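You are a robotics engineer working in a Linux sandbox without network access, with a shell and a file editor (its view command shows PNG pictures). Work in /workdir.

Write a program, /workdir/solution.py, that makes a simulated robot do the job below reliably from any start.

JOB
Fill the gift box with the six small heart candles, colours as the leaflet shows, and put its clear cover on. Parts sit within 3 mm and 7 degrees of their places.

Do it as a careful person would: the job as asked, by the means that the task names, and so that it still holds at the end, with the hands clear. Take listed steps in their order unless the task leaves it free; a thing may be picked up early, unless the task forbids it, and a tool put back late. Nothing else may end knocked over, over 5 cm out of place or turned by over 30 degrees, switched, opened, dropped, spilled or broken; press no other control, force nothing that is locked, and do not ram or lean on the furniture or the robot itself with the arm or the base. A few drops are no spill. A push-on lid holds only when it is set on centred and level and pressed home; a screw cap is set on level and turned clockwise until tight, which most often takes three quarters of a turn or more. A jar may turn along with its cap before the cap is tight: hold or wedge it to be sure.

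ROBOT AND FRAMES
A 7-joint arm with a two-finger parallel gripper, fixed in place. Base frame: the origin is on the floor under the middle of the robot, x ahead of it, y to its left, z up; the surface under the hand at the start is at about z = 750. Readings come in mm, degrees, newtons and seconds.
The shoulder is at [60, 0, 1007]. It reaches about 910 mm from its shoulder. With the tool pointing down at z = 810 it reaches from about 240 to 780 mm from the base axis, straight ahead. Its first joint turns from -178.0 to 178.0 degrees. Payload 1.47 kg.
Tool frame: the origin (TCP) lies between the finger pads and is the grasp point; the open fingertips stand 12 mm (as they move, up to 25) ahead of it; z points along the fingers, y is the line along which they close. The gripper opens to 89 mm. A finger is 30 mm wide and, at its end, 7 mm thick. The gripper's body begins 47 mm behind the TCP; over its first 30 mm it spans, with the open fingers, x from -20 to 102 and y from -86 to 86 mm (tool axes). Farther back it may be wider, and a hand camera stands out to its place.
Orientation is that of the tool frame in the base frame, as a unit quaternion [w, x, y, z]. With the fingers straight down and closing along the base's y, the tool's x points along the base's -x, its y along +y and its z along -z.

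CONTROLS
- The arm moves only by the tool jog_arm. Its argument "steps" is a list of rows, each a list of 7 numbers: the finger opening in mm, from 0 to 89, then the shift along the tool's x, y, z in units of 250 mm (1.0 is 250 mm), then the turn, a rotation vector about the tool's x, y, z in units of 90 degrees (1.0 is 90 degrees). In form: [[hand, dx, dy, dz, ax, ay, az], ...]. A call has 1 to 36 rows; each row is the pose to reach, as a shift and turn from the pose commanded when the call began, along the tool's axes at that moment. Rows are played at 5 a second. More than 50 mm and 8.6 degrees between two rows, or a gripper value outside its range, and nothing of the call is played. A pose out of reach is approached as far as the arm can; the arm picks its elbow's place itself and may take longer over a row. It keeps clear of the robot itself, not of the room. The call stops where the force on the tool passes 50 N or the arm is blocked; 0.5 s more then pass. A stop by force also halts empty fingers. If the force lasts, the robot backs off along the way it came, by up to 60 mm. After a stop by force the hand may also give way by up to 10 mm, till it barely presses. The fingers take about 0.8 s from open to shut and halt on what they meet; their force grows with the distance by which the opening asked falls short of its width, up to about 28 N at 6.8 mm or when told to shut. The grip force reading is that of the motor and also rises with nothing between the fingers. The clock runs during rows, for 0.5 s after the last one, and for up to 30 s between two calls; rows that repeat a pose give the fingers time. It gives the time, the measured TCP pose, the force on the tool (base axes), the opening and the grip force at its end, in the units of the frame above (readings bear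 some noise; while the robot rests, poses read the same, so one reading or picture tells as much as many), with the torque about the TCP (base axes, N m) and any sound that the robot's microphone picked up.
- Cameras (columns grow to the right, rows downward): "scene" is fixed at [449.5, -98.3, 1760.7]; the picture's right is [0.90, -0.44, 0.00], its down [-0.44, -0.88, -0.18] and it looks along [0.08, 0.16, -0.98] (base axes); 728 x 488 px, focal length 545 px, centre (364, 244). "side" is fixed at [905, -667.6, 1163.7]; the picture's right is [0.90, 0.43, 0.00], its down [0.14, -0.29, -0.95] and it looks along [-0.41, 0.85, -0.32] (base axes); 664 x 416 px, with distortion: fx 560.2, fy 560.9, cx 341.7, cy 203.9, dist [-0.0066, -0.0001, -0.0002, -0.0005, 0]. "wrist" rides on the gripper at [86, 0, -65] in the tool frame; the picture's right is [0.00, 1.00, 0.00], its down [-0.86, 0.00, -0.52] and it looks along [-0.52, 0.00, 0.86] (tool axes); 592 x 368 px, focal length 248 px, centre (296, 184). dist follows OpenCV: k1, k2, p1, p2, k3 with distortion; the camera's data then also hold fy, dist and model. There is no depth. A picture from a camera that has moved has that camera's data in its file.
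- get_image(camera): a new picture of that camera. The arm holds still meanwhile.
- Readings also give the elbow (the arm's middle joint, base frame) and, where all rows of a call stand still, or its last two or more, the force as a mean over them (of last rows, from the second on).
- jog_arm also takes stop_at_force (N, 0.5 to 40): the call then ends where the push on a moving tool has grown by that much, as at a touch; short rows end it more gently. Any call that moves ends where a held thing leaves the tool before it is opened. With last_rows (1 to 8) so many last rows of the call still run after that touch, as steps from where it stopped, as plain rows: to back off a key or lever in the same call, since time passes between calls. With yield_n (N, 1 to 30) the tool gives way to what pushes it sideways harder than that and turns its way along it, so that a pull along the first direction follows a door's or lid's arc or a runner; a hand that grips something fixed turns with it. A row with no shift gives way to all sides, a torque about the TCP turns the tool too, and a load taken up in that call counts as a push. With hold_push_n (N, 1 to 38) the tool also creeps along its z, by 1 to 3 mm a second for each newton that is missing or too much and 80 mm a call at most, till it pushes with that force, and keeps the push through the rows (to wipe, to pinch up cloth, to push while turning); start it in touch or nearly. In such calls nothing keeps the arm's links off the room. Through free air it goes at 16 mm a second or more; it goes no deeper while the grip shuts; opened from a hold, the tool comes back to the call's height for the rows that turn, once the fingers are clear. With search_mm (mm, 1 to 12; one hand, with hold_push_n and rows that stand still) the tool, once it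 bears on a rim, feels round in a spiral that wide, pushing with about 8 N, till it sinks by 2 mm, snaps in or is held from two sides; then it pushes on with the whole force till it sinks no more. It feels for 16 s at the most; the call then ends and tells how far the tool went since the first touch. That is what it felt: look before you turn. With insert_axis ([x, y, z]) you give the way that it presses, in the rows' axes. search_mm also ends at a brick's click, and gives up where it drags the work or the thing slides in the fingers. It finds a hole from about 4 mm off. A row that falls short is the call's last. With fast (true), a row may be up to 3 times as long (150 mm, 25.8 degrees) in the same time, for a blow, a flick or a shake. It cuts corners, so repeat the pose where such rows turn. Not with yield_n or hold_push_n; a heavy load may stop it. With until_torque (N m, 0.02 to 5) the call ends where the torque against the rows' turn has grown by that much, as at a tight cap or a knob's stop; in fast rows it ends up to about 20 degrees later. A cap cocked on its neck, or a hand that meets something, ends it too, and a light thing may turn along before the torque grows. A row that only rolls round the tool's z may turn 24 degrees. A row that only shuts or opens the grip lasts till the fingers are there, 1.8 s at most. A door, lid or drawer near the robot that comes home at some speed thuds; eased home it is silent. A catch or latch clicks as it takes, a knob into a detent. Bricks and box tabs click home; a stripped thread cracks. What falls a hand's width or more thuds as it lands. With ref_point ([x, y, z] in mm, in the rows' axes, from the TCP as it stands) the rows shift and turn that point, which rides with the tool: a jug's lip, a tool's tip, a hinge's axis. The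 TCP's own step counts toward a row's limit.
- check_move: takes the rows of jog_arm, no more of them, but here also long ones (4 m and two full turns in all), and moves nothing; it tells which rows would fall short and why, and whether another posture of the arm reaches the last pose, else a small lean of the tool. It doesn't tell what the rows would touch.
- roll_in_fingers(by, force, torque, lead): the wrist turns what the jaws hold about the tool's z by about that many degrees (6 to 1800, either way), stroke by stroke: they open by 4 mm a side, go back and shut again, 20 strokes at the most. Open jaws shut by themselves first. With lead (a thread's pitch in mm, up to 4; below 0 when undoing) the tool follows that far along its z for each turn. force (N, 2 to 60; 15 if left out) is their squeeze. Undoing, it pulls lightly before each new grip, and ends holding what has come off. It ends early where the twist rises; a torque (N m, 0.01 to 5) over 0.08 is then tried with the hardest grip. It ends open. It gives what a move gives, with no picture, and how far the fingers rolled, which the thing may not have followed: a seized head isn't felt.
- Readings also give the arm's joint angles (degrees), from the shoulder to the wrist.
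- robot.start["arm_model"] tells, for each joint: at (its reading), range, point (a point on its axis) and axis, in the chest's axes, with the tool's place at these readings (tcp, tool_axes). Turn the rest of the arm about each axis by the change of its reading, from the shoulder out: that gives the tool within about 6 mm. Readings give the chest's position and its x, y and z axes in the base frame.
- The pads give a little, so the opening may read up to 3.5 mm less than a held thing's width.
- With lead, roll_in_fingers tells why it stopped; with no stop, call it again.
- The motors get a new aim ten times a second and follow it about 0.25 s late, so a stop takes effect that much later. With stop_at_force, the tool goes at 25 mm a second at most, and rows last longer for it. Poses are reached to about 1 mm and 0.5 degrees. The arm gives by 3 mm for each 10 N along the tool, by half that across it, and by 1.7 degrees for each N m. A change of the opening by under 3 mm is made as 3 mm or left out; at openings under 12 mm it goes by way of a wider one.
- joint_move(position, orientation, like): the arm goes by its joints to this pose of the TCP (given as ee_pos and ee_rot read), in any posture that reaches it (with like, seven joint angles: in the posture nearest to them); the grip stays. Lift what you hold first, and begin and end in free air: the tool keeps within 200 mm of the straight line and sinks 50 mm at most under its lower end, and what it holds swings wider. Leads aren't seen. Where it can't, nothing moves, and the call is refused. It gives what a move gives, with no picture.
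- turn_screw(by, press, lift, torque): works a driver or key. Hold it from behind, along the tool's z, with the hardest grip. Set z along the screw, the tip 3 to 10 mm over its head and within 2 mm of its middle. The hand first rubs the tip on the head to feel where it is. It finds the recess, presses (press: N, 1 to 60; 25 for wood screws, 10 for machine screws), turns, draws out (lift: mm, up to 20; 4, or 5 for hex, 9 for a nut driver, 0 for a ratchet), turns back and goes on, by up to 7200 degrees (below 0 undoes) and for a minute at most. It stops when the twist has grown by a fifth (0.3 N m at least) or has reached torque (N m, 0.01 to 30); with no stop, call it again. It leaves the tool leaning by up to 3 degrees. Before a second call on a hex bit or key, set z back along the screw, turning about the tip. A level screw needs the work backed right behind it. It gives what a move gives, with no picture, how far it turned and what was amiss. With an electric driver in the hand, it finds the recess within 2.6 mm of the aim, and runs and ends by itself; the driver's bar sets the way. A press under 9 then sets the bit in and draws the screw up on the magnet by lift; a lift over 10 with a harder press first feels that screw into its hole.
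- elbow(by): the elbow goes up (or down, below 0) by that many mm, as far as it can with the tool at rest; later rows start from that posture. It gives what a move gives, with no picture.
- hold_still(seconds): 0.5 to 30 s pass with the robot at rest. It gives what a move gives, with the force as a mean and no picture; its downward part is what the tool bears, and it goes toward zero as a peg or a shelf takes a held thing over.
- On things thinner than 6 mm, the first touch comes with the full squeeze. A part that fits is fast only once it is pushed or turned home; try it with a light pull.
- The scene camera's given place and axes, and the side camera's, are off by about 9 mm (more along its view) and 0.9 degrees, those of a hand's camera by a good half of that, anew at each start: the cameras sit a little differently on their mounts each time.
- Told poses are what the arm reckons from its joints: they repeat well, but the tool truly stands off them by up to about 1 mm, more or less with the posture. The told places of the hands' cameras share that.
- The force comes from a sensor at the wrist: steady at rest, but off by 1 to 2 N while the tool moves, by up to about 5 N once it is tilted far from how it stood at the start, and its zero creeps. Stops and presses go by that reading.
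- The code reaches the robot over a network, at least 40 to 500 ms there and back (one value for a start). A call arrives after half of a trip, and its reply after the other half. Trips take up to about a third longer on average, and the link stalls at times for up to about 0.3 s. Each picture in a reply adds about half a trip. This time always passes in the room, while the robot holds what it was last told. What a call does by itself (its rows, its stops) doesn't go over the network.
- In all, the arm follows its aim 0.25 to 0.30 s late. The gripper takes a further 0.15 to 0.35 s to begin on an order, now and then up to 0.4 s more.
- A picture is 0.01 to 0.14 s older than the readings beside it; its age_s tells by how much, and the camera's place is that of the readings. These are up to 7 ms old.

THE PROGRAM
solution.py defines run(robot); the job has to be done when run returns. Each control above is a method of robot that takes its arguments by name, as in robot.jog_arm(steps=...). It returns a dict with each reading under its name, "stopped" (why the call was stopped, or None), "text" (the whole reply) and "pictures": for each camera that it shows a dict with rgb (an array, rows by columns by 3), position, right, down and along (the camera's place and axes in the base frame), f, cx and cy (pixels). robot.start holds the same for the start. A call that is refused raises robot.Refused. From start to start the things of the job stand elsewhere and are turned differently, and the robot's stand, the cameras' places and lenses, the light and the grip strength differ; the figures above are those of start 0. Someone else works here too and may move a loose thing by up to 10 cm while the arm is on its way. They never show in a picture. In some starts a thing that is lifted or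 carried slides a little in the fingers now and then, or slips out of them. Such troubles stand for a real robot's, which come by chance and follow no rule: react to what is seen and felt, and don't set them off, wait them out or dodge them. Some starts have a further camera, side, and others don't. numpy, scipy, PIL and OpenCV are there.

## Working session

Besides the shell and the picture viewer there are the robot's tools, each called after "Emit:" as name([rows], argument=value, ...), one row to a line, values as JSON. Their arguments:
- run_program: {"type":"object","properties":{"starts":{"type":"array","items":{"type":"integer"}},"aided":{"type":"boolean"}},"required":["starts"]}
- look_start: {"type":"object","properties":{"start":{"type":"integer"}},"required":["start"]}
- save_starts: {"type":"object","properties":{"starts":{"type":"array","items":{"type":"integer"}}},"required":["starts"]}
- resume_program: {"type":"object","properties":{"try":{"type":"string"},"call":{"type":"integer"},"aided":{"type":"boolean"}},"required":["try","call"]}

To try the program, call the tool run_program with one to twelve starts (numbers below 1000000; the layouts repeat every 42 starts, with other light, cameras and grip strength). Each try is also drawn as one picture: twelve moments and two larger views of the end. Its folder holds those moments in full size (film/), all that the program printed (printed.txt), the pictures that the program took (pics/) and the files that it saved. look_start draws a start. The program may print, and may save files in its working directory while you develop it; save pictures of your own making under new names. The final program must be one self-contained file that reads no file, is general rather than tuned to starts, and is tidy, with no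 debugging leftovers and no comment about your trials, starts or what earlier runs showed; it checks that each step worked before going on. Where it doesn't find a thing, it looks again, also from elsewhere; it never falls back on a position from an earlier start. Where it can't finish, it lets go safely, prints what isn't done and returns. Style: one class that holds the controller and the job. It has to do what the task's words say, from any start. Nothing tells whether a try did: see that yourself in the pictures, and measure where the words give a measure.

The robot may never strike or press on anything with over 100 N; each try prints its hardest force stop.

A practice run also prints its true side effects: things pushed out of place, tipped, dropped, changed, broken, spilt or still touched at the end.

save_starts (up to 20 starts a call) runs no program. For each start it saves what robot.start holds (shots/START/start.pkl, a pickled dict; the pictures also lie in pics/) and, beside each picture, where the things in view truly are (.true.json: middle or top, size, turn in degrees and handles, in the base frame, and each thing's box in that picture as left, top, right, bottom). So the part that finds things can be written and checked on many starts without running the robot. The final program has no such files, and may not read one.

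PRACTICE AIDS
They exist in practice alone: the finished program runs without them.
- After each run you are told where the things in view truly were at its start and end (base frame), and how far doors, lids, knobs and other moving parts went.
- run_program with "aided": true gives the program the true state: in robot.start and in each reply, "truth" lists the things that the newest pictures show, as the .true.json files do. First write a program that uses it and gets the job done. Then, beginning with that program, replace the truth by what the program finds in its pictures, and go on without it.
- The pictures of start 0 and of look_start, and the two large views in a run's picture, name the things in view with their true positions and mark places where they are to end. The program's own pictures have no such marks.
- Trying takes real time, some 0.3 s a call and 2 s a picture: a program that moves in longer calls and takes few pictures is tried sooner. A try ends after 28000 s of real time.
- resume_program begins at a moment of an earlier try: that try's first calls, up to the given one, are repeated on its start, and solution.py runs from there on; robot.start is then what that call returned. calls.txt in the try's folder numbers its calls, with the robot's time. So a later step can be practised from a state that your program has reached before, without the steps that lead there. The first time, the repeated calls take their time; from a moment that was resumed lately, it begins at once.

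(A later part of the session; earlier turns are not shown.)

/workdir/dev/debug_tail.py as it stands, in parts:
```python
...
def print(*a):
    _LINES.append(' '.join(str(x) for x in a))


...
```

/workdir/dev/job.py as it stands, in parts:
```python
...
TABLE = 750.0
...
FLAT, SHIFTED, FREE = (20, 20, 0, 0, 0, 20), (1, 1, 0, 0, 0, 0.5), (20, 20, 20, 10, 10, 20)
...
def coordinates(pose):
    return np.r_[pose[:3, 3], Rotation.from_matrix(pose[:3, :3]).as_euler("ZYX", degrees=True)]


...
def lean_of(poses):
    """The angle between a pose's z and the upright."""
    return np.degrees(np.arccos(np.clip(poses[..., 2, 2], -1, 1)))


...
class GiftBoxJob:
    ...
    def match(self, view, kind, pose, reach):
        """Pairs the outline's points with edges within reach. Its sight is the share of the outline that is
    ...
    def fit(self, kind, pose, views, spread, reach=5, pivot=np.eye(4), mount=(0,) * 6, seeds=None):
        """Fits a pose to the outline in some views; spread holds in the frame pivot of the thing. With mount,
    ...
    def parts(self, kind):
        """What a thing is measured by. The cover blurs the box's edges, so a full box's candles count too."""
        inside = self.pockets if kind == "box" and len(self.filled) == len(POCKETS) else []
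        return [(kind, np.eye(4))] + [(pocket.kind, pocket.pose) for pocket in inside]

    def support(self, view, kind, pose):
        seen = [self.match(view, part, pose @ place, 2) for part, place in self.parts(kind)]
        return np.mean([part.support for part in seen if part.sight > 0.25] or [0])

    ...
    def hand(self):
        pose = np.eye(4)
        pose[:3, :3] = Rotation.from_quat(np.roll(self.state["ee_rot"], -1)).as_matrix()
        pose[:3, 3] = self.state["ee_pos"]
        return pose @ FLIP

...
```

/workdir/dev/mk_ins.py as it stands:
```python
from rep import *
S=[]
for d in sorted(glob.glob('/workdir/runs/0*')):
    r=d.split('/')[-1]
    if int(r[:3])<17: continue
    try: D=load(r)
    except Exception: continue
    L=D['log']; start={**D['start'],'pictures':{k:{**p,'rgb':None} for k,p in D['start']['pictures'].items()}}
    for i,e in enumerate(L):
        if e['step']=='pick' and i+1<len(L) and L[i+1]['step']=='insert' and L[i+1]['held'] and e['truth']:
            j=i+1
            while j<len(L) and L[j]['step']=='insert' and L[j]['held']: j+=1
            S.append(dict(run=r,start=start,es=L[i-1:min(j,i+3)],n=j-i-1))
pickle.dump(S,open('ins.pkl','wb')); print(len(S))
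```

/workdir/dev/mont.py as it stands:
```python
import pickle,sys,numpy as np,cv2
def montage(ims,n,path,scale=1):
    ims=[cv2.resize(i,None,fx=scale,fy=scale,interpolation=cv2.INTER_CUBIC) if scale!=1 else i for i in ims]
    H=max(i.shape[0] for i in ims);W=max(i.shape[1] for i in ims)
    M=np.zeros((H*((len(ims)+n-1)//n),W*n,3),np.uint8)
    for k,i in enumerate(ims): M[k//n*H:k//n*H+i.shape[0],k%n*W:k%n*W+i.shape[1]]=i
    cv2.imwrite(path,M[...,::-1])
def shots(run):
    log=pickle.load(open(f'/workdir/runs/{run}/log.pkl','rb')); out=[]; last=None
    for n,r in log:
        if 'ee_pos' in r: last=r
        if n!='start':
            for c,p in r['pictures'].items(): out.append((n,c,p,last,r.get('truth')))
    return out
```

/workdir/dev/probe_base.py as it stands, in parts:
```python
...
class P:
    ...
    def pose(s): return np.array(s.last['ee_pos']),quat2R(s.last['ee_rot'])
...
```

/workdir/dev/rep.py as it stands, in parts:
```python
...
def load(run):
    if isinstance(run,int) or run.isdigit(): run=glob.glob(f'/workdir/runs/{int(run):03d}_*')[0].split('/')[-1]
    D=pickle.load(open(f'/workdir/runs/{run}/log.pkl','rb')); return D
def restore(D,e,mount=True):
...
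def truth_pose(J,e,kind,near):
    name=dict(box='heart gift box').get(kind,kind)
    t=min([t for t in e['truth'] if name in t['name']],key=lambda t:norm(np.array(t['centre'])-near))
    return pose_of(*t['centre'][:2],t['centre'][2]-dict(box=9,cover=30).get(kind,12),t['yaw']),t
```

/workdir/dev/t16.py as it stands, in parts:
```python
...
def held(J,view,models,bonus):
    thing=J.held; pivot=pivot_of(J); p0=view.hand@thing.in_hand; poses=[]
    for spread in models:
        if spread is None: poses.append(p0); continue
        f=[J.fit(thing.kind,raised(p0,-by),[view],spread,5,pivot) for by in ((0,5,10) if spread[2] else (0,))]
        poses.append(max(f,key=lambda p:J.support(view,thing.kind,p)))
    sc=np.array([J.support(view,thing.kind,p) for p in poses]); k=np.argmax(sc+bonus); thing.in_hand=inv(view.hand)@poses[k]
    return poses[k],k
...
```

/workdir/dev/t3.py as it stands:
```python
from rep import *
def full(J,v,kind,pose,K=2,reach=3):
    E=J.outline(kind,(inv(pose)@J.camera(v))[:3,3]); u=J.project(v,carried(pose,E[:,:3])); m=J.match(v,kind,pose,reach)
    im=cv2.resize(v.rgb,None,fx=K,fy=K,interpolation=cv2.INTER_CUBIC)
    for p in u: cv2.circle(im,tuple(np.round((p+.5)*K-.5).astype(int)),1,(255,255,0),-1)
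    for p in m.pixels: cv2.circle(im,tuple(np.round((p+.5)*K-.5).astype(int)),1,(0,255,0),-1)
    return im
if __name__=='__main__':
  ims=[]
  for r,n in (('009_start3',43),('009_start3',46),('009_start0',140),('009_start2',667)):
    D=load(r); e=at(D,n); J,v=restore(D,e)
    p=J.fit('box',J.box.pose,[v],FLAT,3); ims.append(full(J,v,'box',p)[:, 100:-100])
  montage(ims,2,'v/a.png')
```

View /workdir/runs/023_start26/film.png

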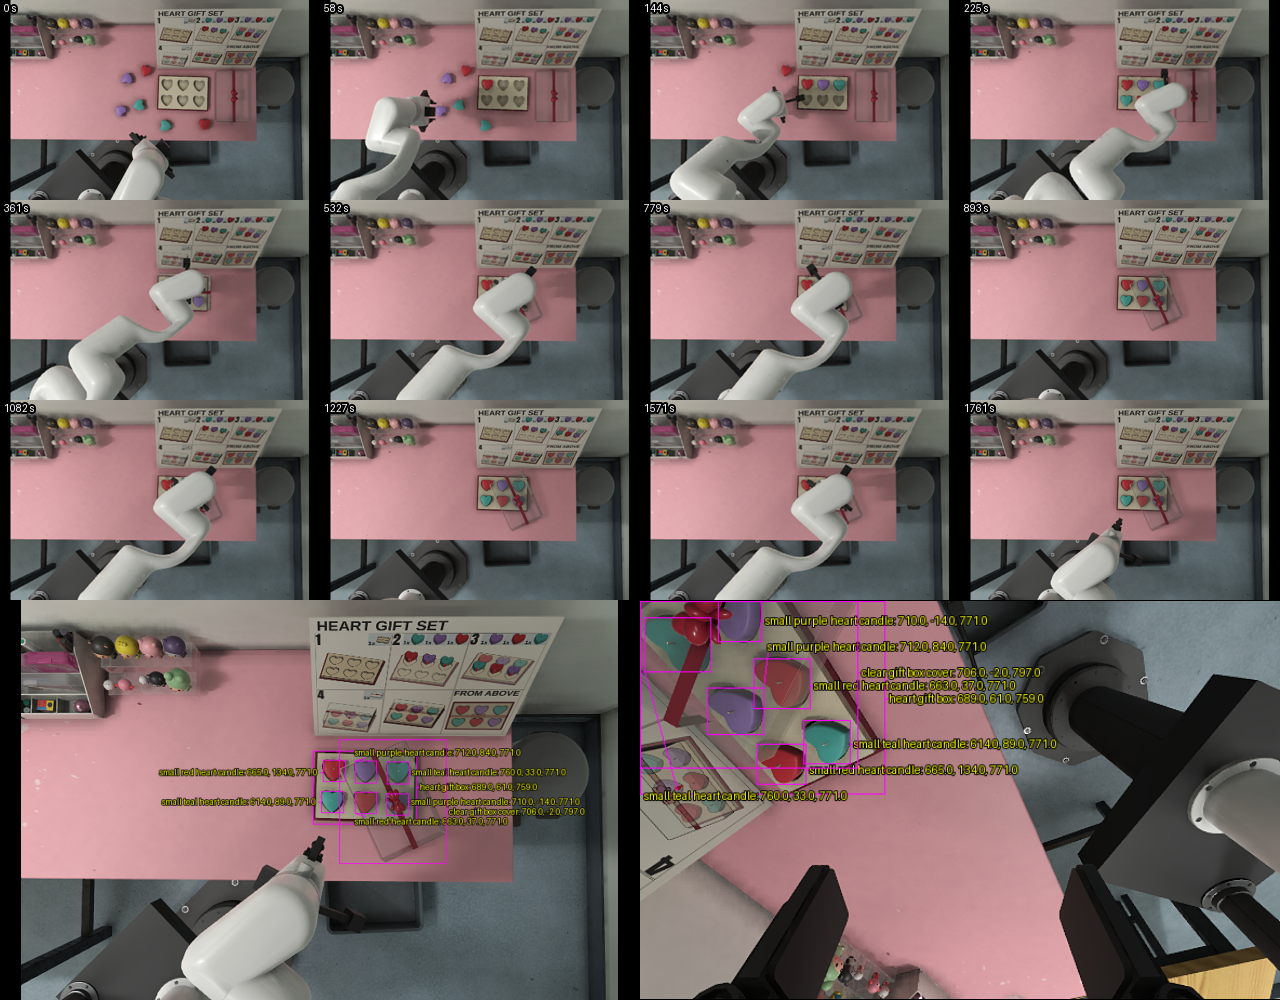

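View /workdir/runs/023_start27/film.png

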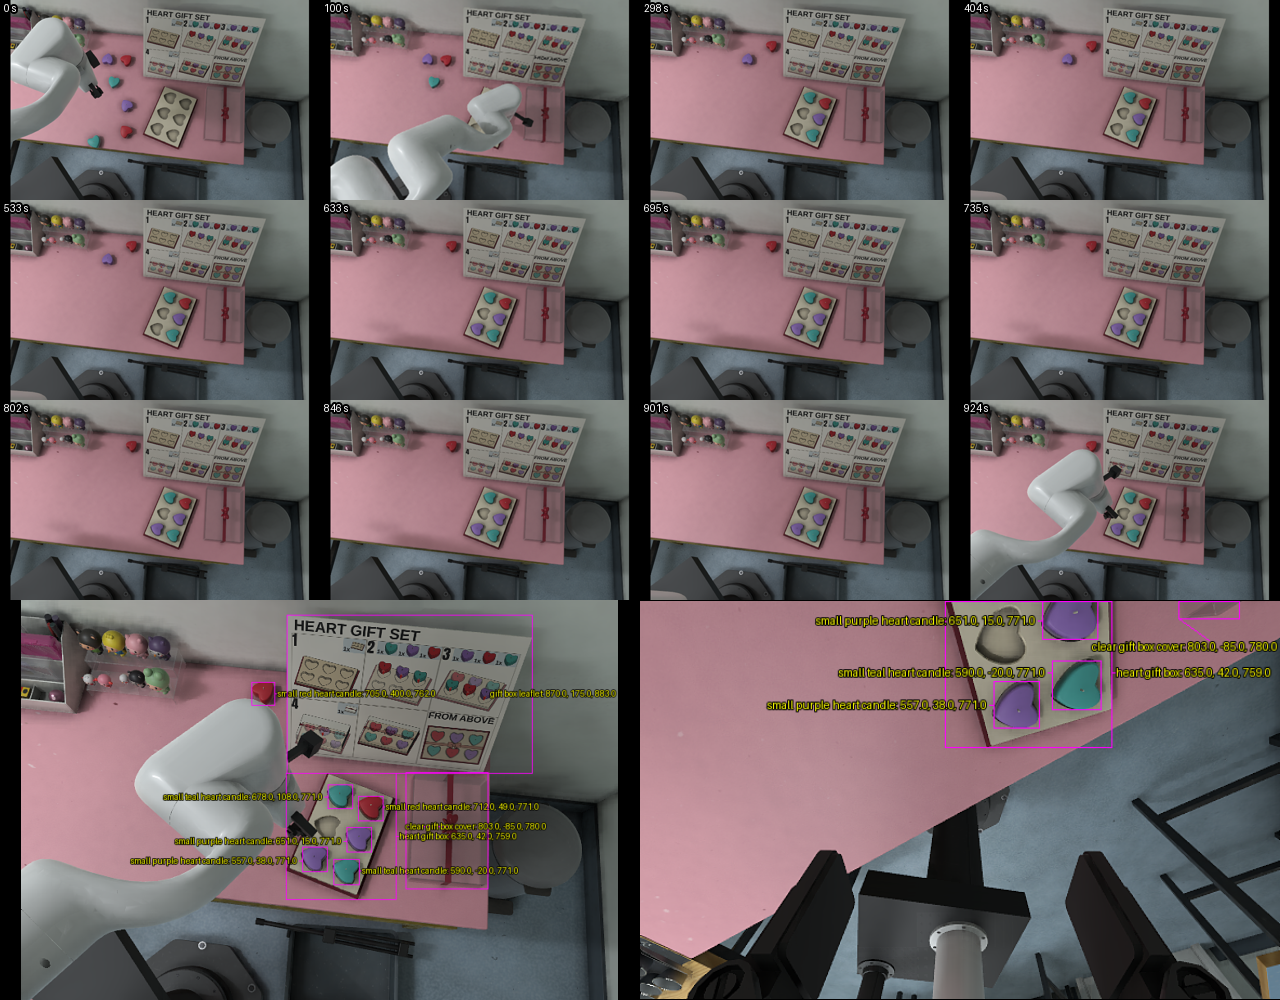

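```bash
cd /workdir/dev && sed -n '1,/SURVEY/p' ../runs/023_start26/debug.txt | cut -c1-210 | grep -v "^  hover\|lower(pick)" | head -130
```

```text
survey
  [1] joint_move n=0 t=3.8 pos=[249.6, -270.2, 1019.8] w=88.8 F=[0.2, -0.3, -0.1] q=[-55, -29, 0, 135, 0, 74, 0] 
  [3] joint_move n=0 t=8.7 pos=[532.4, 82.9, 1019.9] w=88.8 F=[0.0, -0.2, 0.0] q=[6, 0, 4, 108, 0, 72, 0] 
The leaflet shows red, purple, teal behind teal, red, purple
CAL True [2.61, -2.96, 4.55, -0.39, 0.14, -0.1] box[691.9  60.4   0.  -46.    0.    0. ] err[-0.1 -0.6  0.5] yaw1.0 tilt0 leaflet True [962.4   8.5 750.  -44.1   0.    0. ]
    False cover[834.  -99.    0.   45.6   0.    0. ] err[2. 1. 0.] yaw0.6 tilt0
    True red[641.7 243.    0.  -64.6   0.    0. ] err[-1.3 -2.   0. ] yaw-0.6 tilt0
    False purple[561.9 278.7   0.  133.6   0.    0. ] err[-2.1 -3.3  0. ] yaw0.6 tilt0
    False purple[ 442.1  196.7    0.  -176.3    0.     0. ] err[ 0.1 -5.3  0. ] yaw1.7 tilt0
    True red[ 662.  -104.     0.   -53.6    0.     0. ] err[ 2. -1.  0.] yaw1.4 tilt0
    False teal[ 513.7  156.5    0.  -117.9    0.     0. ] err[-0.3 -3.5  0. ] yaw1.1 tilt0
    True teal[539.    9.5   0.   41.3   0.    0. ] err[ 1.  -2.5  0. ] yaw1.3 tilt0
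[11] CHOOSE red [ 662.  -104.   -53.6] grip [37. 60. -5.] stage None 0.3s
  held w 46.9 vs plan [ 0.1  0.6 -0.1 -1.4  0.5 -0.1]
  [20] inhand same sup0.94>0.94 red [ 1.  -0.1  0.3] yaw1.0 tilt0 | box [ 1.5 -0.2  0.5] yaw1.1 tilt0 0.79
  [23] inhand same sup0.87>0.87 red [ 0.9 -0.7  0.4] yaw1.0 tilt0 | box [ 1.4 -0.1  0.5] yaw1.1 tilt0 0.87
  [25] lower(insert) left 3.3 [0.7 0.1]
  [28] SITS True [0.4 0.3 0.4] sup0.97/0.65 [0.7 0.  0. ] yaw1.5 tilt0 t 50.2
  [32] confirm 2 sure purple[ 441.8  202.     0.  -176.7    0.     0. ] err[-0.2 -0.   0. ] yaw1.3 tilt0
  [36] confirm 2 sure purple[563.8 282.    0.  134.4   0.    0. ] err[-0.2  0.   0. ] yaw1.4 tilt0
[36] CHOOSE purple [563.8 282.  134.4] grip [ 36.1 -80.    0. ] stage None 0.2s
  held w 46.5 vs plan [ 0.5 -1.4 -0.9 -0.3 -0.  -0.1]
  [48] confirm 1 sure box[691.2  60.2   0.  -45.9   0.    0. ] err[-0.8 -0.8  0.5] yaw1.1 tilt0
  [50] inhand CHANGE[ 0.1 -1.6  1.3 -0.3 -0.  -1. ] sup0.80>0.96 purple [-2.  -1.5  1.4] yaw1.0 tilt0 | box [-0.7 -1.7  0.5] yaw1.2 tilt0 0.56
  [53] inhand same sup0.90>0.90 purple [-2.  -1.2  1.1] yaw0.9 tilt1 | box [-2.  -0.3  0.5] yaw1.1 tilt0 0.55
  [55] lower(insert) left 12.2 [0.3 0. ]
  [57] inhand same sup0.91>0.91 purple [-2.1 -2.   0.9] yaw0.4 tilt1 | box [-1.4 -0.7  0.5] yaw1.1 tilt0 0.52
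  [59] lower(insert) left 11.5 [0.2 0.1]
  [61] inhand same sup0.92>0.92 purple [-1.5 -1.7  1.3] yaw0.9 tilt1 | box [-1.5 -0.9  0.5] yaw1.3 tilt0 0.54
  [63] lower(insert) left 3.7 [ 0.2 -0. ]
  [66] SITS True [-1.  -0.5 -0.8] sup0.89/0.47 [-0.7  0.1  0. ] yaw0.4 tilt0 t 104.7
  [70] confirm 2 sure teal[ 514.7  159.5    0.  -118.6    0.     0. ] err[ 0.7 -0.5  0. ] yaw0.4 tilt0
[70] CHOOSE teal [540.3  12.9  41.1] grip [ 37.7  80.  -10. ] stage None 0.2s
  held w 46.5 vs plan [ 0.1  0.7 -0.   0.1  0.2 -0.3]
  [79] inhand same sup0.90>0.90 teal [1.1 0.4 0.9] yaw0.4 tilt1 | box [ 1.  -1.8  0.5] yaw1.2 tilt0 0.82
  [82] inhand same sup0.85>0.85 teal [1.7 0.  0.5] yaw-0.0 tilt0 | box [ 0.7 -1.6  0.5] yaw1.2 tilt0 0.86
  [84] lower(insert) left 3.1 [-0.   0.2]
  [87] SITS True [-0.5 -0.   1.1] sup0.95/0.68 [0.9 0.3 0. ] yaw1.4 tilt0 t 137.2
[87] CHOOSE teal [ 514.7  159.5 -118.6] grip [36.1 90.   0. ] stage None 0.1s
  held w 46.9 vs plan [-0.1  1.3 -0.2 -0.2 -0.  -0.1]
  [96] inhand same sup0.88>0.88 teal [2.3 1.1 0.3] yaw1.1 tilt0 | box [1.7 0.8 0.5] yaw1.3 tilt0 0.74
  [99] inhand CHANGE[-0.3  0.2 -0.5 -0.4  0.   0.6] sup0.73>0.89 teal [2.  0.9 0.3] yaw3.1 tilt1 | box [0.9 0.1 0.5] yaw1.4 tilt0 0.65
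  [101] lower(insert) left 10.4 [-0.3 -0. ]
  [103] inhand same sup0.88>0.88 teal [2.4 1.6 0.4] yaw3.1 tilt0 | box [1.3 0.4 0.5] yaw0.6 tilt0 0.67
  [105] lower(insert) left 11.3 [0.5 0.2]
  [107] inhand same sup0.91>0.91 teal [ 2.2  1.5 -0. ] yaw3.8 tilt0 | box [0.6 0.3 0.5] yaw0.8 tilt0 0.62
  [109] lower(insert) left 12.9 [-0.5  0.2]
  [111] inhand same sup0.87>0.87 teal [1.9 1.1 0.6] yaw3.8 tilt0 | box [1.6 1.  0.5] yaw0.7 tilt0 0.74
  [114] inhand same sup0.87>0.87 teal [1.9 1.5 0.3] yaw3.3 tilt0 | box [0.8 0.2 0.5] yaw0.7 tilt0 0.63
  [116] lower(insert) left 13.3 [-0.3 -0.2]
  [118] inhand CHANGE[-0.2 -1.4 -0.7 -2.1 -0.1 -0.5] sup0.87>0.97 teal [ 0.9  0.2 -0.3] yaw1.7 tilt0 | box [1.7 1.3 0.5] yaw0.7 tilt0 0.72
  [121] inhand same sup0.92>0.92 teal [ 1.8  0.2 -0.5] yaw1.6 tilt1 | box [0.9 0.3 0.5] yaw0.6 tilt0 0.65
  [123] lower(insert) left 9.4 [ 0.2 -1. ]
  [125] inhand same sup0.93>0.93 teal [ 0.9  0.7 -0.3] yaw1.7 tilt1 | box [0.8 0.4 0.5] yaw0.6 tilt0 0.67
  [127] lower(insert) left 2.5 [ 0.3 -0.4]
  [130] SITS True [-0.9  0.8 -0.3] sup0.94/0.68 [1.5 0.9 0. ] yaw1.3 tilt0 t 184.9
[130] CHOOSE red [641.2 244.7 -64. ] grip [ 36.1 100.    0. ] stage None 0.1s
  held w 46.5 vs plan [-0.8  2.1 -0.6 -0.9  0.4 -0.3]
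  [139] inhand same sup0.94>0.94 red [1.3 1.1 0.1] yaw0.7 tilt0 | box [ 0.7 -0.6  0.5] yaw0.5 tilt0 0.53
  [142] inhand same sup0.92>0.92 red [1.6 1.  0.4] yaw0.7 tilt0 | box [ 0.6 -0.6  0.5] yaw0.4 tilt0 0.52
  [144] lower(insert) left 2.8 [0.1 0.3]
  [147] SITS True [0.2 0.  0.2] sup0.91/0.69 [1.1 0.9 0. ] yaw1.6 tilt0 t 207.4
[147] CHOOSE purple [ 443.3  198.7 -176.3] grip [36.1 90.   0. ] stage None 0.1s
  held w 46.9 vs plan [-0.3  0.1  0.4 -0.3  0.  -0.1]
  [158] inhand same sup0.79>0.79 purple [2.8 1.1 0.6] yaw4.3 tilt1 | box [-0.9 -1.2  0.5] yaw0.4 tilt0 0.73
  [161] inhand same sup0.80>0.80 purple [2.8 1.1 0.7] yaw4.3 tilt1 | box [-0.8 -1.2  0.5] yaw0.4 tilt0 0.65
  [163] lower(insert) left 12.3 [ 0.3 -0.6]
  [165] inhand CHANGE[-0.3 -1.5 -0.4 -2.4 -0.3 -0.7] sup0.74>0.95 purple [ 1.6  0.4 -0.3] yaw2.0 tilt1 | box [-0.4 -1.1  0.5] yaw0.1 tilt0 0.72
  [167] lower(insert) left 3.4 [ 0.8 -0.1]
  [170] SITS True [ 0.4 -0.  -1.1] sup0.92/0.68 [ 1.5 -0.3 -0. ] yaw1.1 tilt0 t 239.3
  [171] SITS False [1.4 0.1 2.4] sup0.98/0.14 [-0.6 -1.2  0. ] yaw2.7 tilt0 t 239.3
  [171] SITS True [-0.2 -0.2  0.6] sup0.96/0.54 [-0.1 -0.4 -0. ] yaw1.8 tilt0 t 239.3
  [171] SITS True [-0.4 -0.3  0.7] sup0.92/0.77 [0.6 0.5 0. ] yaw1.0 tilt0 t 239.3
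  [171] SITS True [ 0.2  0.7 -0.4] sup0.97/0.47 [ 1.2 -2.4 -0. ] yaw0.8 tilt0 t 239.3
  [171] SITS True [ 0.7  0.  -0.6] sup0.98/0.46 [ 1.  -0.3 -0. ] yaw0.6 tilt0 t 239.3
  [171] SITS True [ 0.3 -0.  -1.2] sup0.93/0.68 [ 1.5 -0.3  0. ] yaw1.0 tilt0 t 239.3
  [173] SITS True [0.8 0.2 1.4] sup0.85/0.71 [ 0.5  0.6 -0. ] yaw1.5 tilt0 t 242.8
  EXAMINE [175, 177, 179] near [ 832.1 -100.2] ('cover[ 832.5 -100.    -0.3   45.7   -0.1   -0.2] err[ 0.3  0.  -0.3] yaw0.7 tilt0', 'lean 0', [0.84, 0.84, 0.82]) 1.9s
  [179] confirm 3 sure cover[ 832.5 -100.    -0.3   45.7   -0.1   -0.2] err[ 0.3  0.  -0.3] yaw0.7 tilt0
[179] CHOOSE cover [ 832.5 -100.    45.7] grip [ 71.7 -90.  -30. ] stage [504.1 213.1  40. ] 0.3s
  held w 50.2 vs plan [ 1.  -0.3  0.1 -0.1  0.3  0.1]
  [188] lower(put_down) left 11.3 [-0.5 -0.2]
  [191] MOVED clear gift box cover [502.0, 212.0, 780.0] 39.0 tilt 0
  [192] elbow n=0 t=276.9 pos=[499.5, 215.7, 865.7] w=57.8 F=[0.3, -0.2, 0.0] q=[82, 16, -47, 125, -27, 45, 105] 
  [198] confirm 3 sure cover[502.  212.5   0.   40.1   0.    0. ] err[0.  0.5 0. ] yaw1.1 tilt0
[198] CHOOSE cover [502.  212.5  40.1] grip [67.2 90.   0. ] stage None 0.1s
  held w 50.5 vs plan [-0.2  1.  -0.   0.1  0.1  0. ]
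  [214] confirm 3 other box[690.3  64.8   0.  -46.1   0.    0. ] err[1.3 3.8 0.5] yaw0.9 tilt0
  [222] confirm 3 other box[690.3  64.8   0.  -46.1   0.    0. ] err[1.3 3.8 0.5] yaw0.9 tilt0
  [232] confirm 3 other box[690.3  64.8   0.  -46.1   0.    0. ] err[1.3 3.8 0.5] yaw0.9 tilt0
  [242] confirm 3 other box[690.3  64.8   0.  -46.1   0.    0. ] err[1.3 3.8 0.5] yaw0.9 tilt0
  [243] jog_arm n=18 t=379.7 pos=[693.2, 63.8, 916.3] w=33.7 F=[0.2, -0.2, -0.6] q=[35, 44, -46, 74, 31, 75, 2] stopped in row 9: the held thing left the tool; the commanded pose is 
Setback with the cover: it slipped out of the fingers
  [246] lower(insert) left -0.3 [-0.1  0. ]
  [248] MOVED clear gift box cover [706.0, -2.0, 797.0] -110.0 tilt 8
  [253] confirm 3 other box[690.3  64.8   0.  -46.1   0.    0. ] err[1.3 3.8 0.5] yaw0.9 tilt0
  [259] confirm 3 other box[690.3  64.8   0.  -46.1   0.    0. ] err[1.3 3.8 0.5] yaw0.9 tilt0
  [265] confirm 3 other box[690.3  64.8   0.  -46.1   0.    0. ] err[1.3 3.8 0.5] yaw0.9 tilt0
  [271] confirm 3 other box[690.3  64.8   0.  -46.1   0.    0. ] err[1.3 3.8 0.5] yaw0.9 tilt0
[271] SURVEY
```

```bash
cd /workdir/dev && cat > t8.py <<'EOF'
from rep import *
from t3 import full
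D=load('023_start26'); ims=[]
print([e['n'] for e in D['log'] if 195<e['n']<260])
ns=[53,142]+[e['n'] for e in D['log'] if 204<e['n']<213][:3]+[250]
for n in ns:
    e=[e for e in D['log'] if e['n']>=n][0]; J,v=restore(D,e); tb,_=truth_pose(J,e,'box',J.box.pose[:3,3]); q=J.fit('box',tb,[v],FLAT,3)
    print(e['n'],'before',coordinates(J.box.pose),'from truth',coordinates(q),'truth',coordinates(tb),J.support(v,'box',q),[(round(J.match(v,k,q@p,2).support,2),round(J.match(v,k,q@p,2).sight,2)) for k,p in J.parts('box')])
    ims.append(full(J,v,'box',q))
montage(ims,2,'v/a.png',0.8)
EOF
python t8.py | sed 's/np.float64//g'
```

```text
[196, 198, 200, 204, 207, 209, 211, 214, 216, 218, 220, 222, 225, 227, 229, 232, 235, 237, 239, 242, 248, 250, 253, 255, 257, 259]
53 before [691.3  59.3 750.  -45.8   0.    0. ] from truth [690.3  60.2 750.  -45.7   0.    0. ] truth [692.  61. 750. -47.   0.   0.] 0.47578056713735406 [((0.48), (0.54))]
142 before [690.7  61.4 750.  -45.5   0.    0. ] from truth [690.4  61.5 750.  -45.5   0.    0. ] truth [690.  62. 750. -46.   0.   0.] 0.5061868160194353 [((0.51), (0.71))]
207 before [690.3  64.8 750.  -46.1   0.    0. ] from truth [690.3  62.6 750.  -45.8   0.    0. ] truth [689.  61. 750. -47.   0.   0.] 0.4899464391941545 [((0.4), (0.89)), ((0.42), (0.53)), ((0.49), (0.72)), ((0.59), (0.54)), ((0.55), (0.27)), ((0.44), (0.67)), ((0.54), (0.31))]
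209 before [690.3  64.8 750.  -46.1   0.    0. ] from truth [688.9  61.  750.  -45.9   0.    0. ] truth [689.  61. 750. -47.   0.   0.] 0.7647530468743647 [((0.83), (1.0)), ((0.56), (0.51)), ((0.72), (0.71)), ((0.61), (0.59)), ((0.93), (0.62)), ((0.86), (0.68)), ((0.85), (0.64))]
211 before [690.3  64.8 750.  -46.1   0.    0. ] from truth [687.9  61.6 750.  -45.9   0.    0. ] truth [689.  61. 750. -47.   0.   0.] 0.6997096753739733 [((0.87), (1.0)), ((0.41), (0.63)), ((0.75), (0.63)), ((0.96), (0.58)), ((0.33), (0.72)), ((0.79), (0.53)), ((0.79), (0.53))]
250 before [690.3  64.8 750.  -46.1   0.    0. ] from truth [688.7  61.6 750.  -45.9   0.    0. ] truth [689.  61. 750. -47.   0.   0.] 0.7852702882460603 [((0.9), (1.0)), ((0.69), (0.73)), ((0.76), (0.56)), ((0.89), (0.49)), ((0.89), (0.67)), ((0.82), (0.64)), ((0.54), (0.53))]
```

View /workdir/dev/v/a.png

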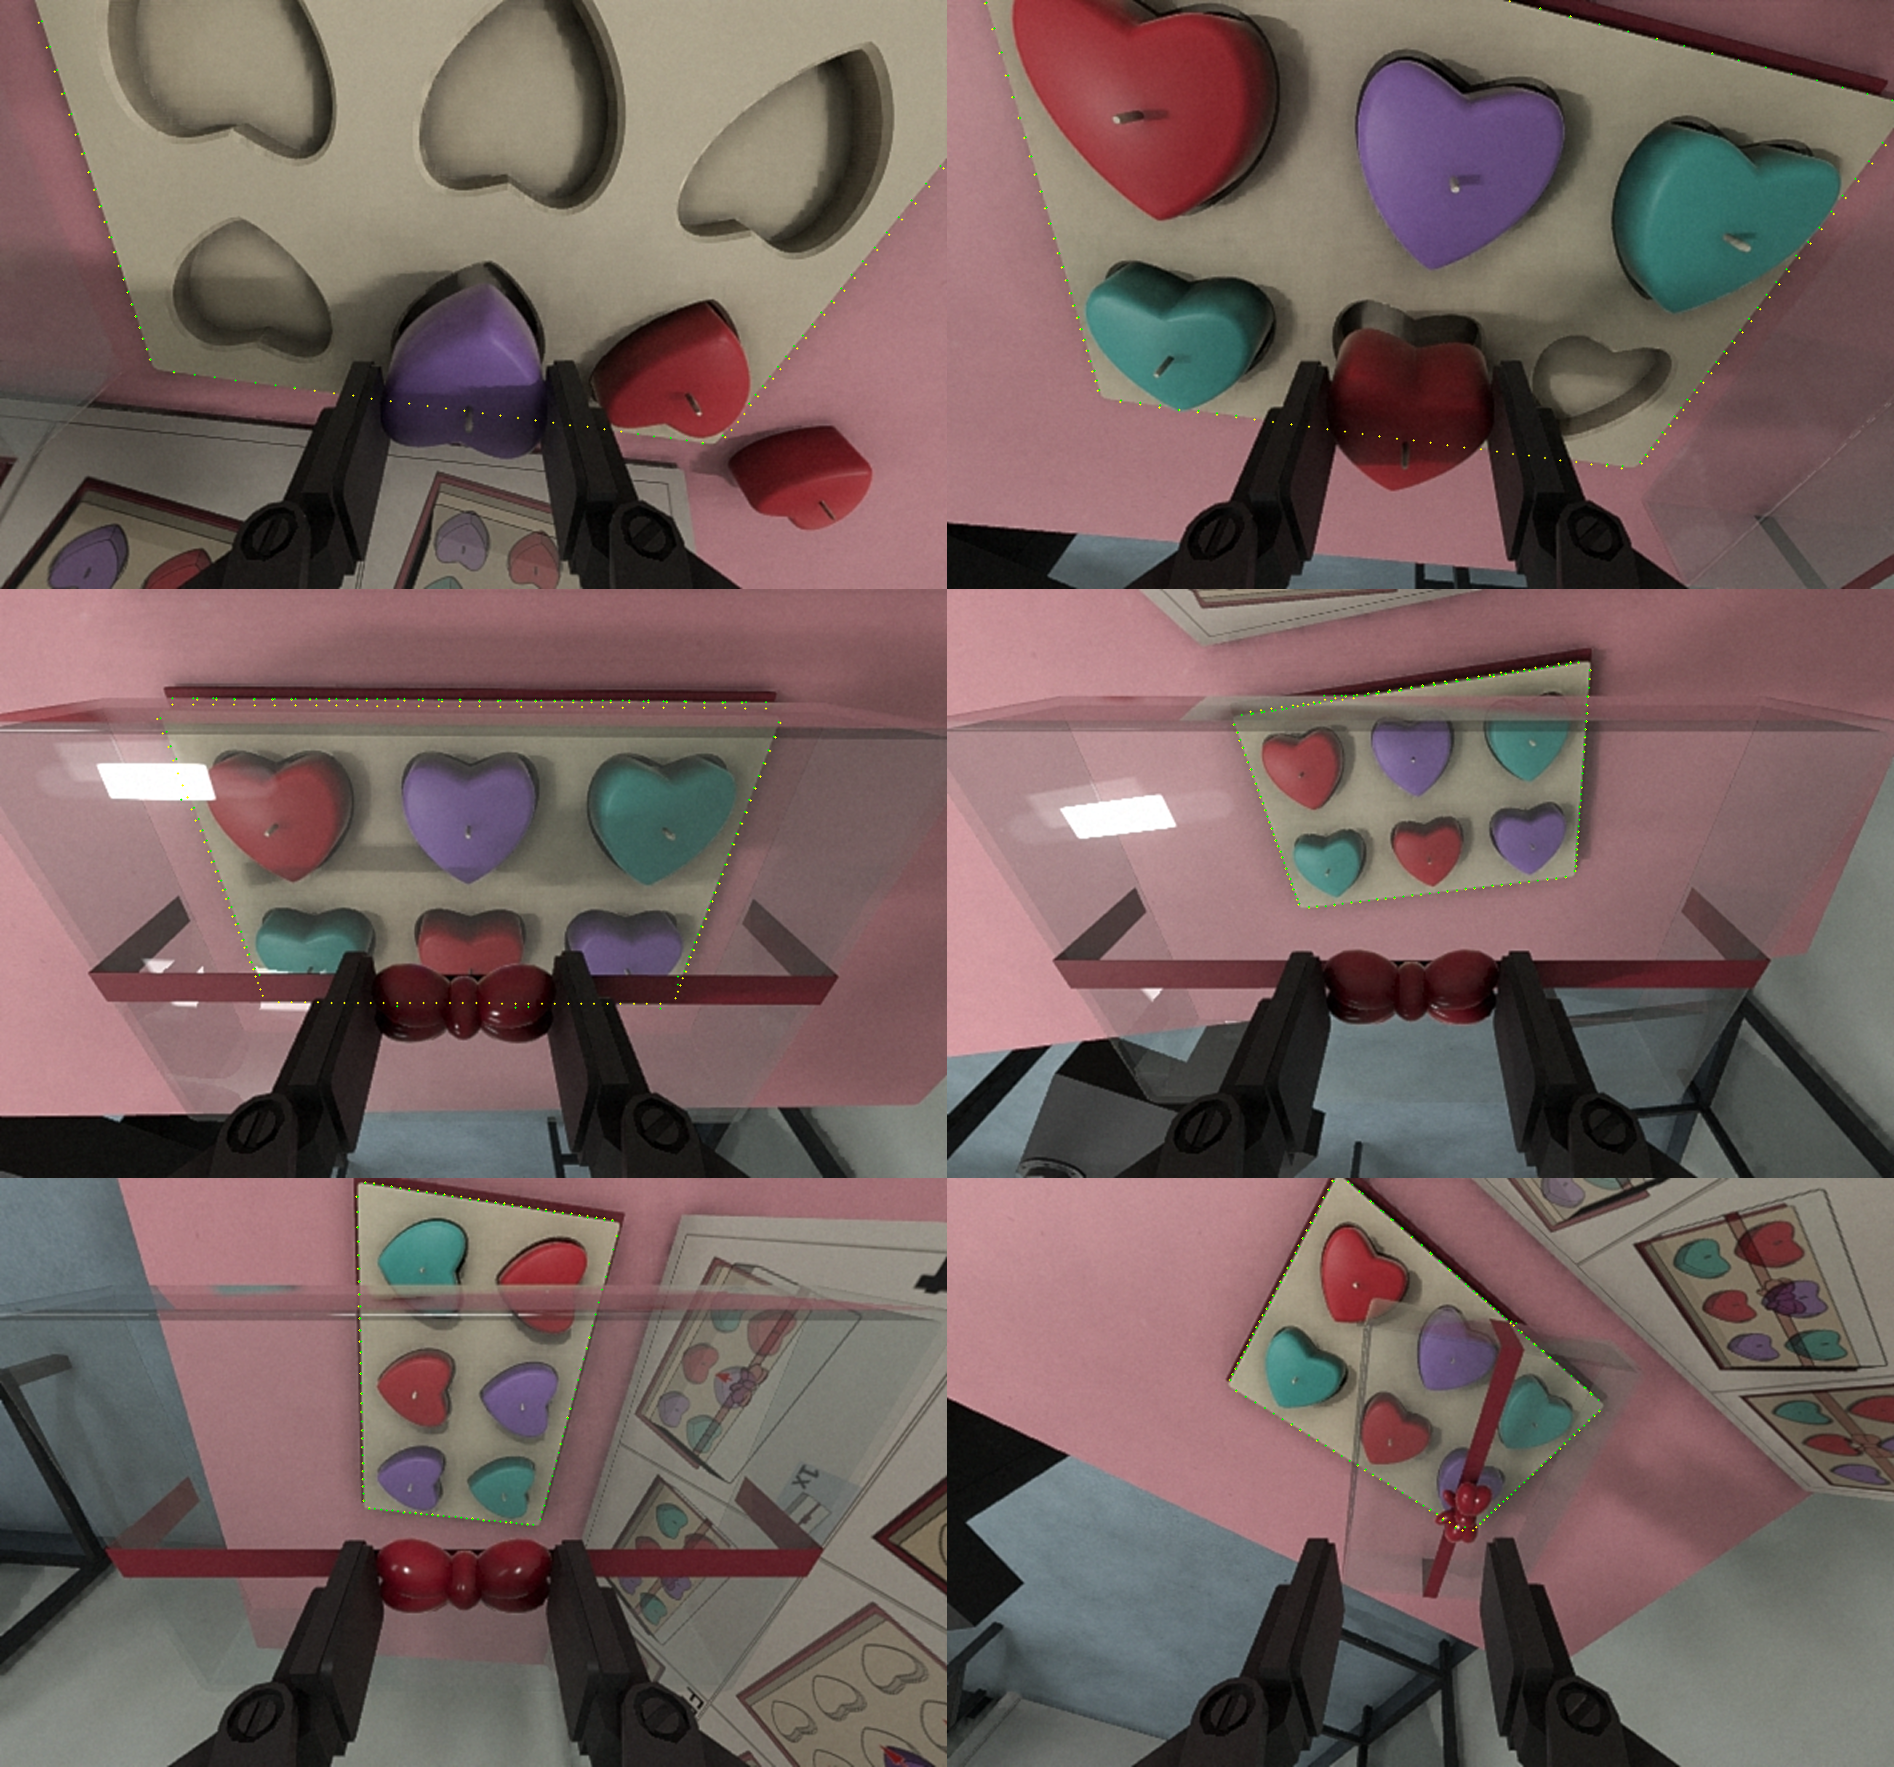

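```bash
cd /workdir/dev && export OMP_NUM_THREADS=1 && python mk_ins.py && cat > t19.py <<'EOF'
from rep import *
from multiprocessing import Pool
S=[s for s in pickle.load(open('ins.pkl','rb')) if s['es'][2]['held'][0]!='cover' and len(s['es'])>=4]
def one(s):
    D=dict(start=s['start'],table=np.zeros(1)); e=s['es'][-1]; J,v=restore(D,e)
    tb,_=truth_pose(J,e,'box',J.box.pose[:3,3]); p=J.fit('box',tb,[v],FLAT,4); q=J.fit('box',p,[v],(20,20,3,0,0,20),3); r=J.fit('box',q,[v],(20,20,3,.5,.5,20),2)
    Jp,vp=restore(D,s['es'][1]); kind=J.held.kind; pa=min([c for c in Jp.candles if c.kind==kind],key=lambda c:norm(c.pose[:3,3]-vp.hand[:3,3])).pose
    a=Jp.fit(kind,pa,[vp],FLAT); b=Jp.fit(kind,a,[vp],(20,20,5,0,0,20),2)
    return s['run'],q[2,3]-TABLE,J.support(v,'box',p),J.support(v,'box',q),J.support(v,'box',r),lean_of(r),b[2,3]-TABLE
if __name__=='__main__':
    with Pool(2) as P: O=P.map(one,S)
    np.set_printoptions(precision=2)
    for r in dict.fromkeys(o[0] for o in O):
        A=np.array([o[1:] for o in O if o[0]==r]); print(r,len(A),'z %.2f sd %.2f'%(A[:,0].mean(),A[:,0].std()),'sup',A[:,1:4].mean(0),'lean %.2f'%A[:,4].mean(),'candle z %.2f sd %.2f'%(A[:,5].mean(),A[:,5].std()))
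EOF
python t19.py
```

```text
292
017_start10 6 z -0.71 sd 0.15 sup [0.79 0.88 0.88] lean 0.15 candle z 0.34 sd 0.25
017_start3 6 z -0.52 sd 0.48 sup [0.72 0.81 0.81] lean 0.18 candle z 0.09 sd 0.28
017_start4 6 z -0.10 sd 0.98 sup [0.8  0.87 0.87] lean 0.11 candle z 0.36 sd 0.58
017_start5 6 z -0.54 sd 0.14 sup [0.79 0.87 0.88] lean 0.11 candle z 0.11 sd 0.35
017_start6 6 z 0.03 sd 0.23 sup [0.86 0.88 0.88] lean 0.08 candle z 0.78 sd 0.26
017_start7 6 z -0.31 sd 0.70 sup [0.73 0.82 0.82] lean 0.12 candle z -0.22 sd 0.75
017_start8 6 z -0.36 sd 0.50 sup [0.78 0.83 0.85] lean 0.32 candle z 0.03 sd 0.38
017_start9 3 z -0.29 sd 0.30 sup [0.76 0.86 0.86] lean 0.09 candle z 0.12 sd 0.15
018_start0 4 z -0.31 sd 0.12 sup [0.89 0.93 0.93] lean 0.05 candle z 0.46 sd 0.69
018_start2 3 z -0.72 sd 0.09 sup [0.78 0.86 0.86] lean 0.11 candle z 0.03 sd 0.27
019_start0 6 z -0.25 sd 0.19 sup [0.85 0.89 0.89] lean 0.10 candle z 0.44 sd 0.44
019_start4 5 z -0.13 sd 0.72 sup [0.79 0.83 0.83] lean 0.07 candle z 0.25 sd 0.40
020_start11 6 z -0.37 sd 0.46 sup [0.83 0.89 0.91] lean 0.22 candle z 0.29 sd 0.47
020_start12 6 z -0.24 sd 0.08 sup [0.86 0.89 0.89] lean 0.07 candle z 0.50 sd 0.45
020_start14 5 z -0.30 sd 0.40 sup [0.81 0.86 0.86] lean 0.12 candle z 0.51 sd 0.39
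020_start15 6 z -0.10 sd 0.12 sup [0.87 0.87 0.87] lean 0.07 candle z 0.40 sd 0.31
020_start2 6 z -0.40 sd 0.22 sup [0.81 0.86 0.87] lean 0.14 candle z -0.07 sd 0.89
021_start13 5 z -0.25 sd 0.36 sup [0.88 0.92 0.93] lean 0.20 candle z 0.01 sd 0.35
021_start16 6 z -0.32 sd 0.19 sup [0.82 0.86 0.87] lean 0.14 candle z 0.95 sd 0.60
021_start17 6 z -0.43 sd 0.21 sup [0.74 0.83 0.84] lean 0.07 candle z 0.32 sd 0.37
021_start18 6 z -0.95 sd 0.16 sup [0.64 0.87 0.88] lean 0.08 candle z -1.10 sd 0.91
021_start19 7 z 0.07 sd 0.45 sup [0.8  0.83 0.84] lean 0.27 candle z 0.49 sd 0.60
021_start20 6 z -0.34 sd 0.38 sup [0.75 0.83 0.85] lean 0.18 candle z -0.18 sd 0.35
021_start21 6 z -0.52 sd 0.28 sup [0.81 0.86 0.87] lean 0.07 candle z -0.40 sd 0.47
021_start22 6 z -0.08 sd 0.26 sup [0.84 0.87 0.87] lean 0.10 candle z -0.34 sd 1.66
022_start13 6 z -0.39 sd 0.33 sup [0.81 0.87 0.86] lean 0.14 candle z 0.08 sd 0.47
022_start18 6 z -1.03 sd 0.26 sup [0.68 0.87 0.87] lean 0.10 candle z -0.92 sd 0.45
022_start19 6 z 0.06 sd 0.41 sup [0.81 0.83 0.84] lean 0.32 candle z 0.37 sd 0.62
022_start23 6 z -0.24 sd 0.17 sup [0.83 0.86 0.87] lean 0.06 candle z 0.05 sd 1.29
022_start24 6 z -0.23 sd 0.62 sup [0.78 0.85 0.85] lean 0.07 candle z -0.13 sd 1.06
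022_start25 6 z -0.87 sd 0.27 sup [0.68 0.86 0.87] lean 0.15 candle z -0.32 sd 0.37
023_start1 6 z -0.21 sd 0.29 sup [0.85 0.88 0.88] lean 0.11 candle z 0.71 sd 0.33
023_start12 6 z -0.27 sd 0.14 sup [0.86 0.9  0.9 ] lean 0.04 candle z 0.61 sd 0.36
023_start14 6 z -0.43 sd 0.34 sup [0.79 0.88 0.88] lean 0.14 candle z 0.14 sd 0.63
023_start26 5 z -0.94 sd 0.24 sup [0.71 0.87 0.87] lean 0.06 candle z -0.20 sd 0.26
023_start27 5 z -0.08 sd 0.25 sup [0.81 0.82 0.85] lean 0.61 candle z -0.07 sd 1.15
023_start28 6 z -0.76 sd 0.40 sup [0.74 0.86 0.86] lean 0.24 candle z -0.62 sd 0.43
023_start29 6 z -0.05 sd 0.41 sup [0.75 0.78 0.79] lean 0.17 candle z 0.65 sd 0.38
023_start55 6 z -0.59 sd 0.18 sup [0.79 0.87 0.88] lean 0.11 candle z -0.16 sd 0.58
023_start58 6 z -0.57 sd 0.42 sup [0.78 0.84 0.89] lean 0.26 candle z 0.64 sd 0.54
023_start63 6 z -0.29 sd 0.28 sup [0.81 0.85 0.85] lean 0.12 candle z -0.39 sd 0.68
023_start8 6 z -0.50 sd 0.53 sup [0.78 0.84 0.86] lean 0.28 candle z 0.26 sd 0.27
023_start9 6 z -0.55 sd 0.50 sup [0.75 0.84 0.85] lean 0.15 candle z -0.02 sd 0.59
```

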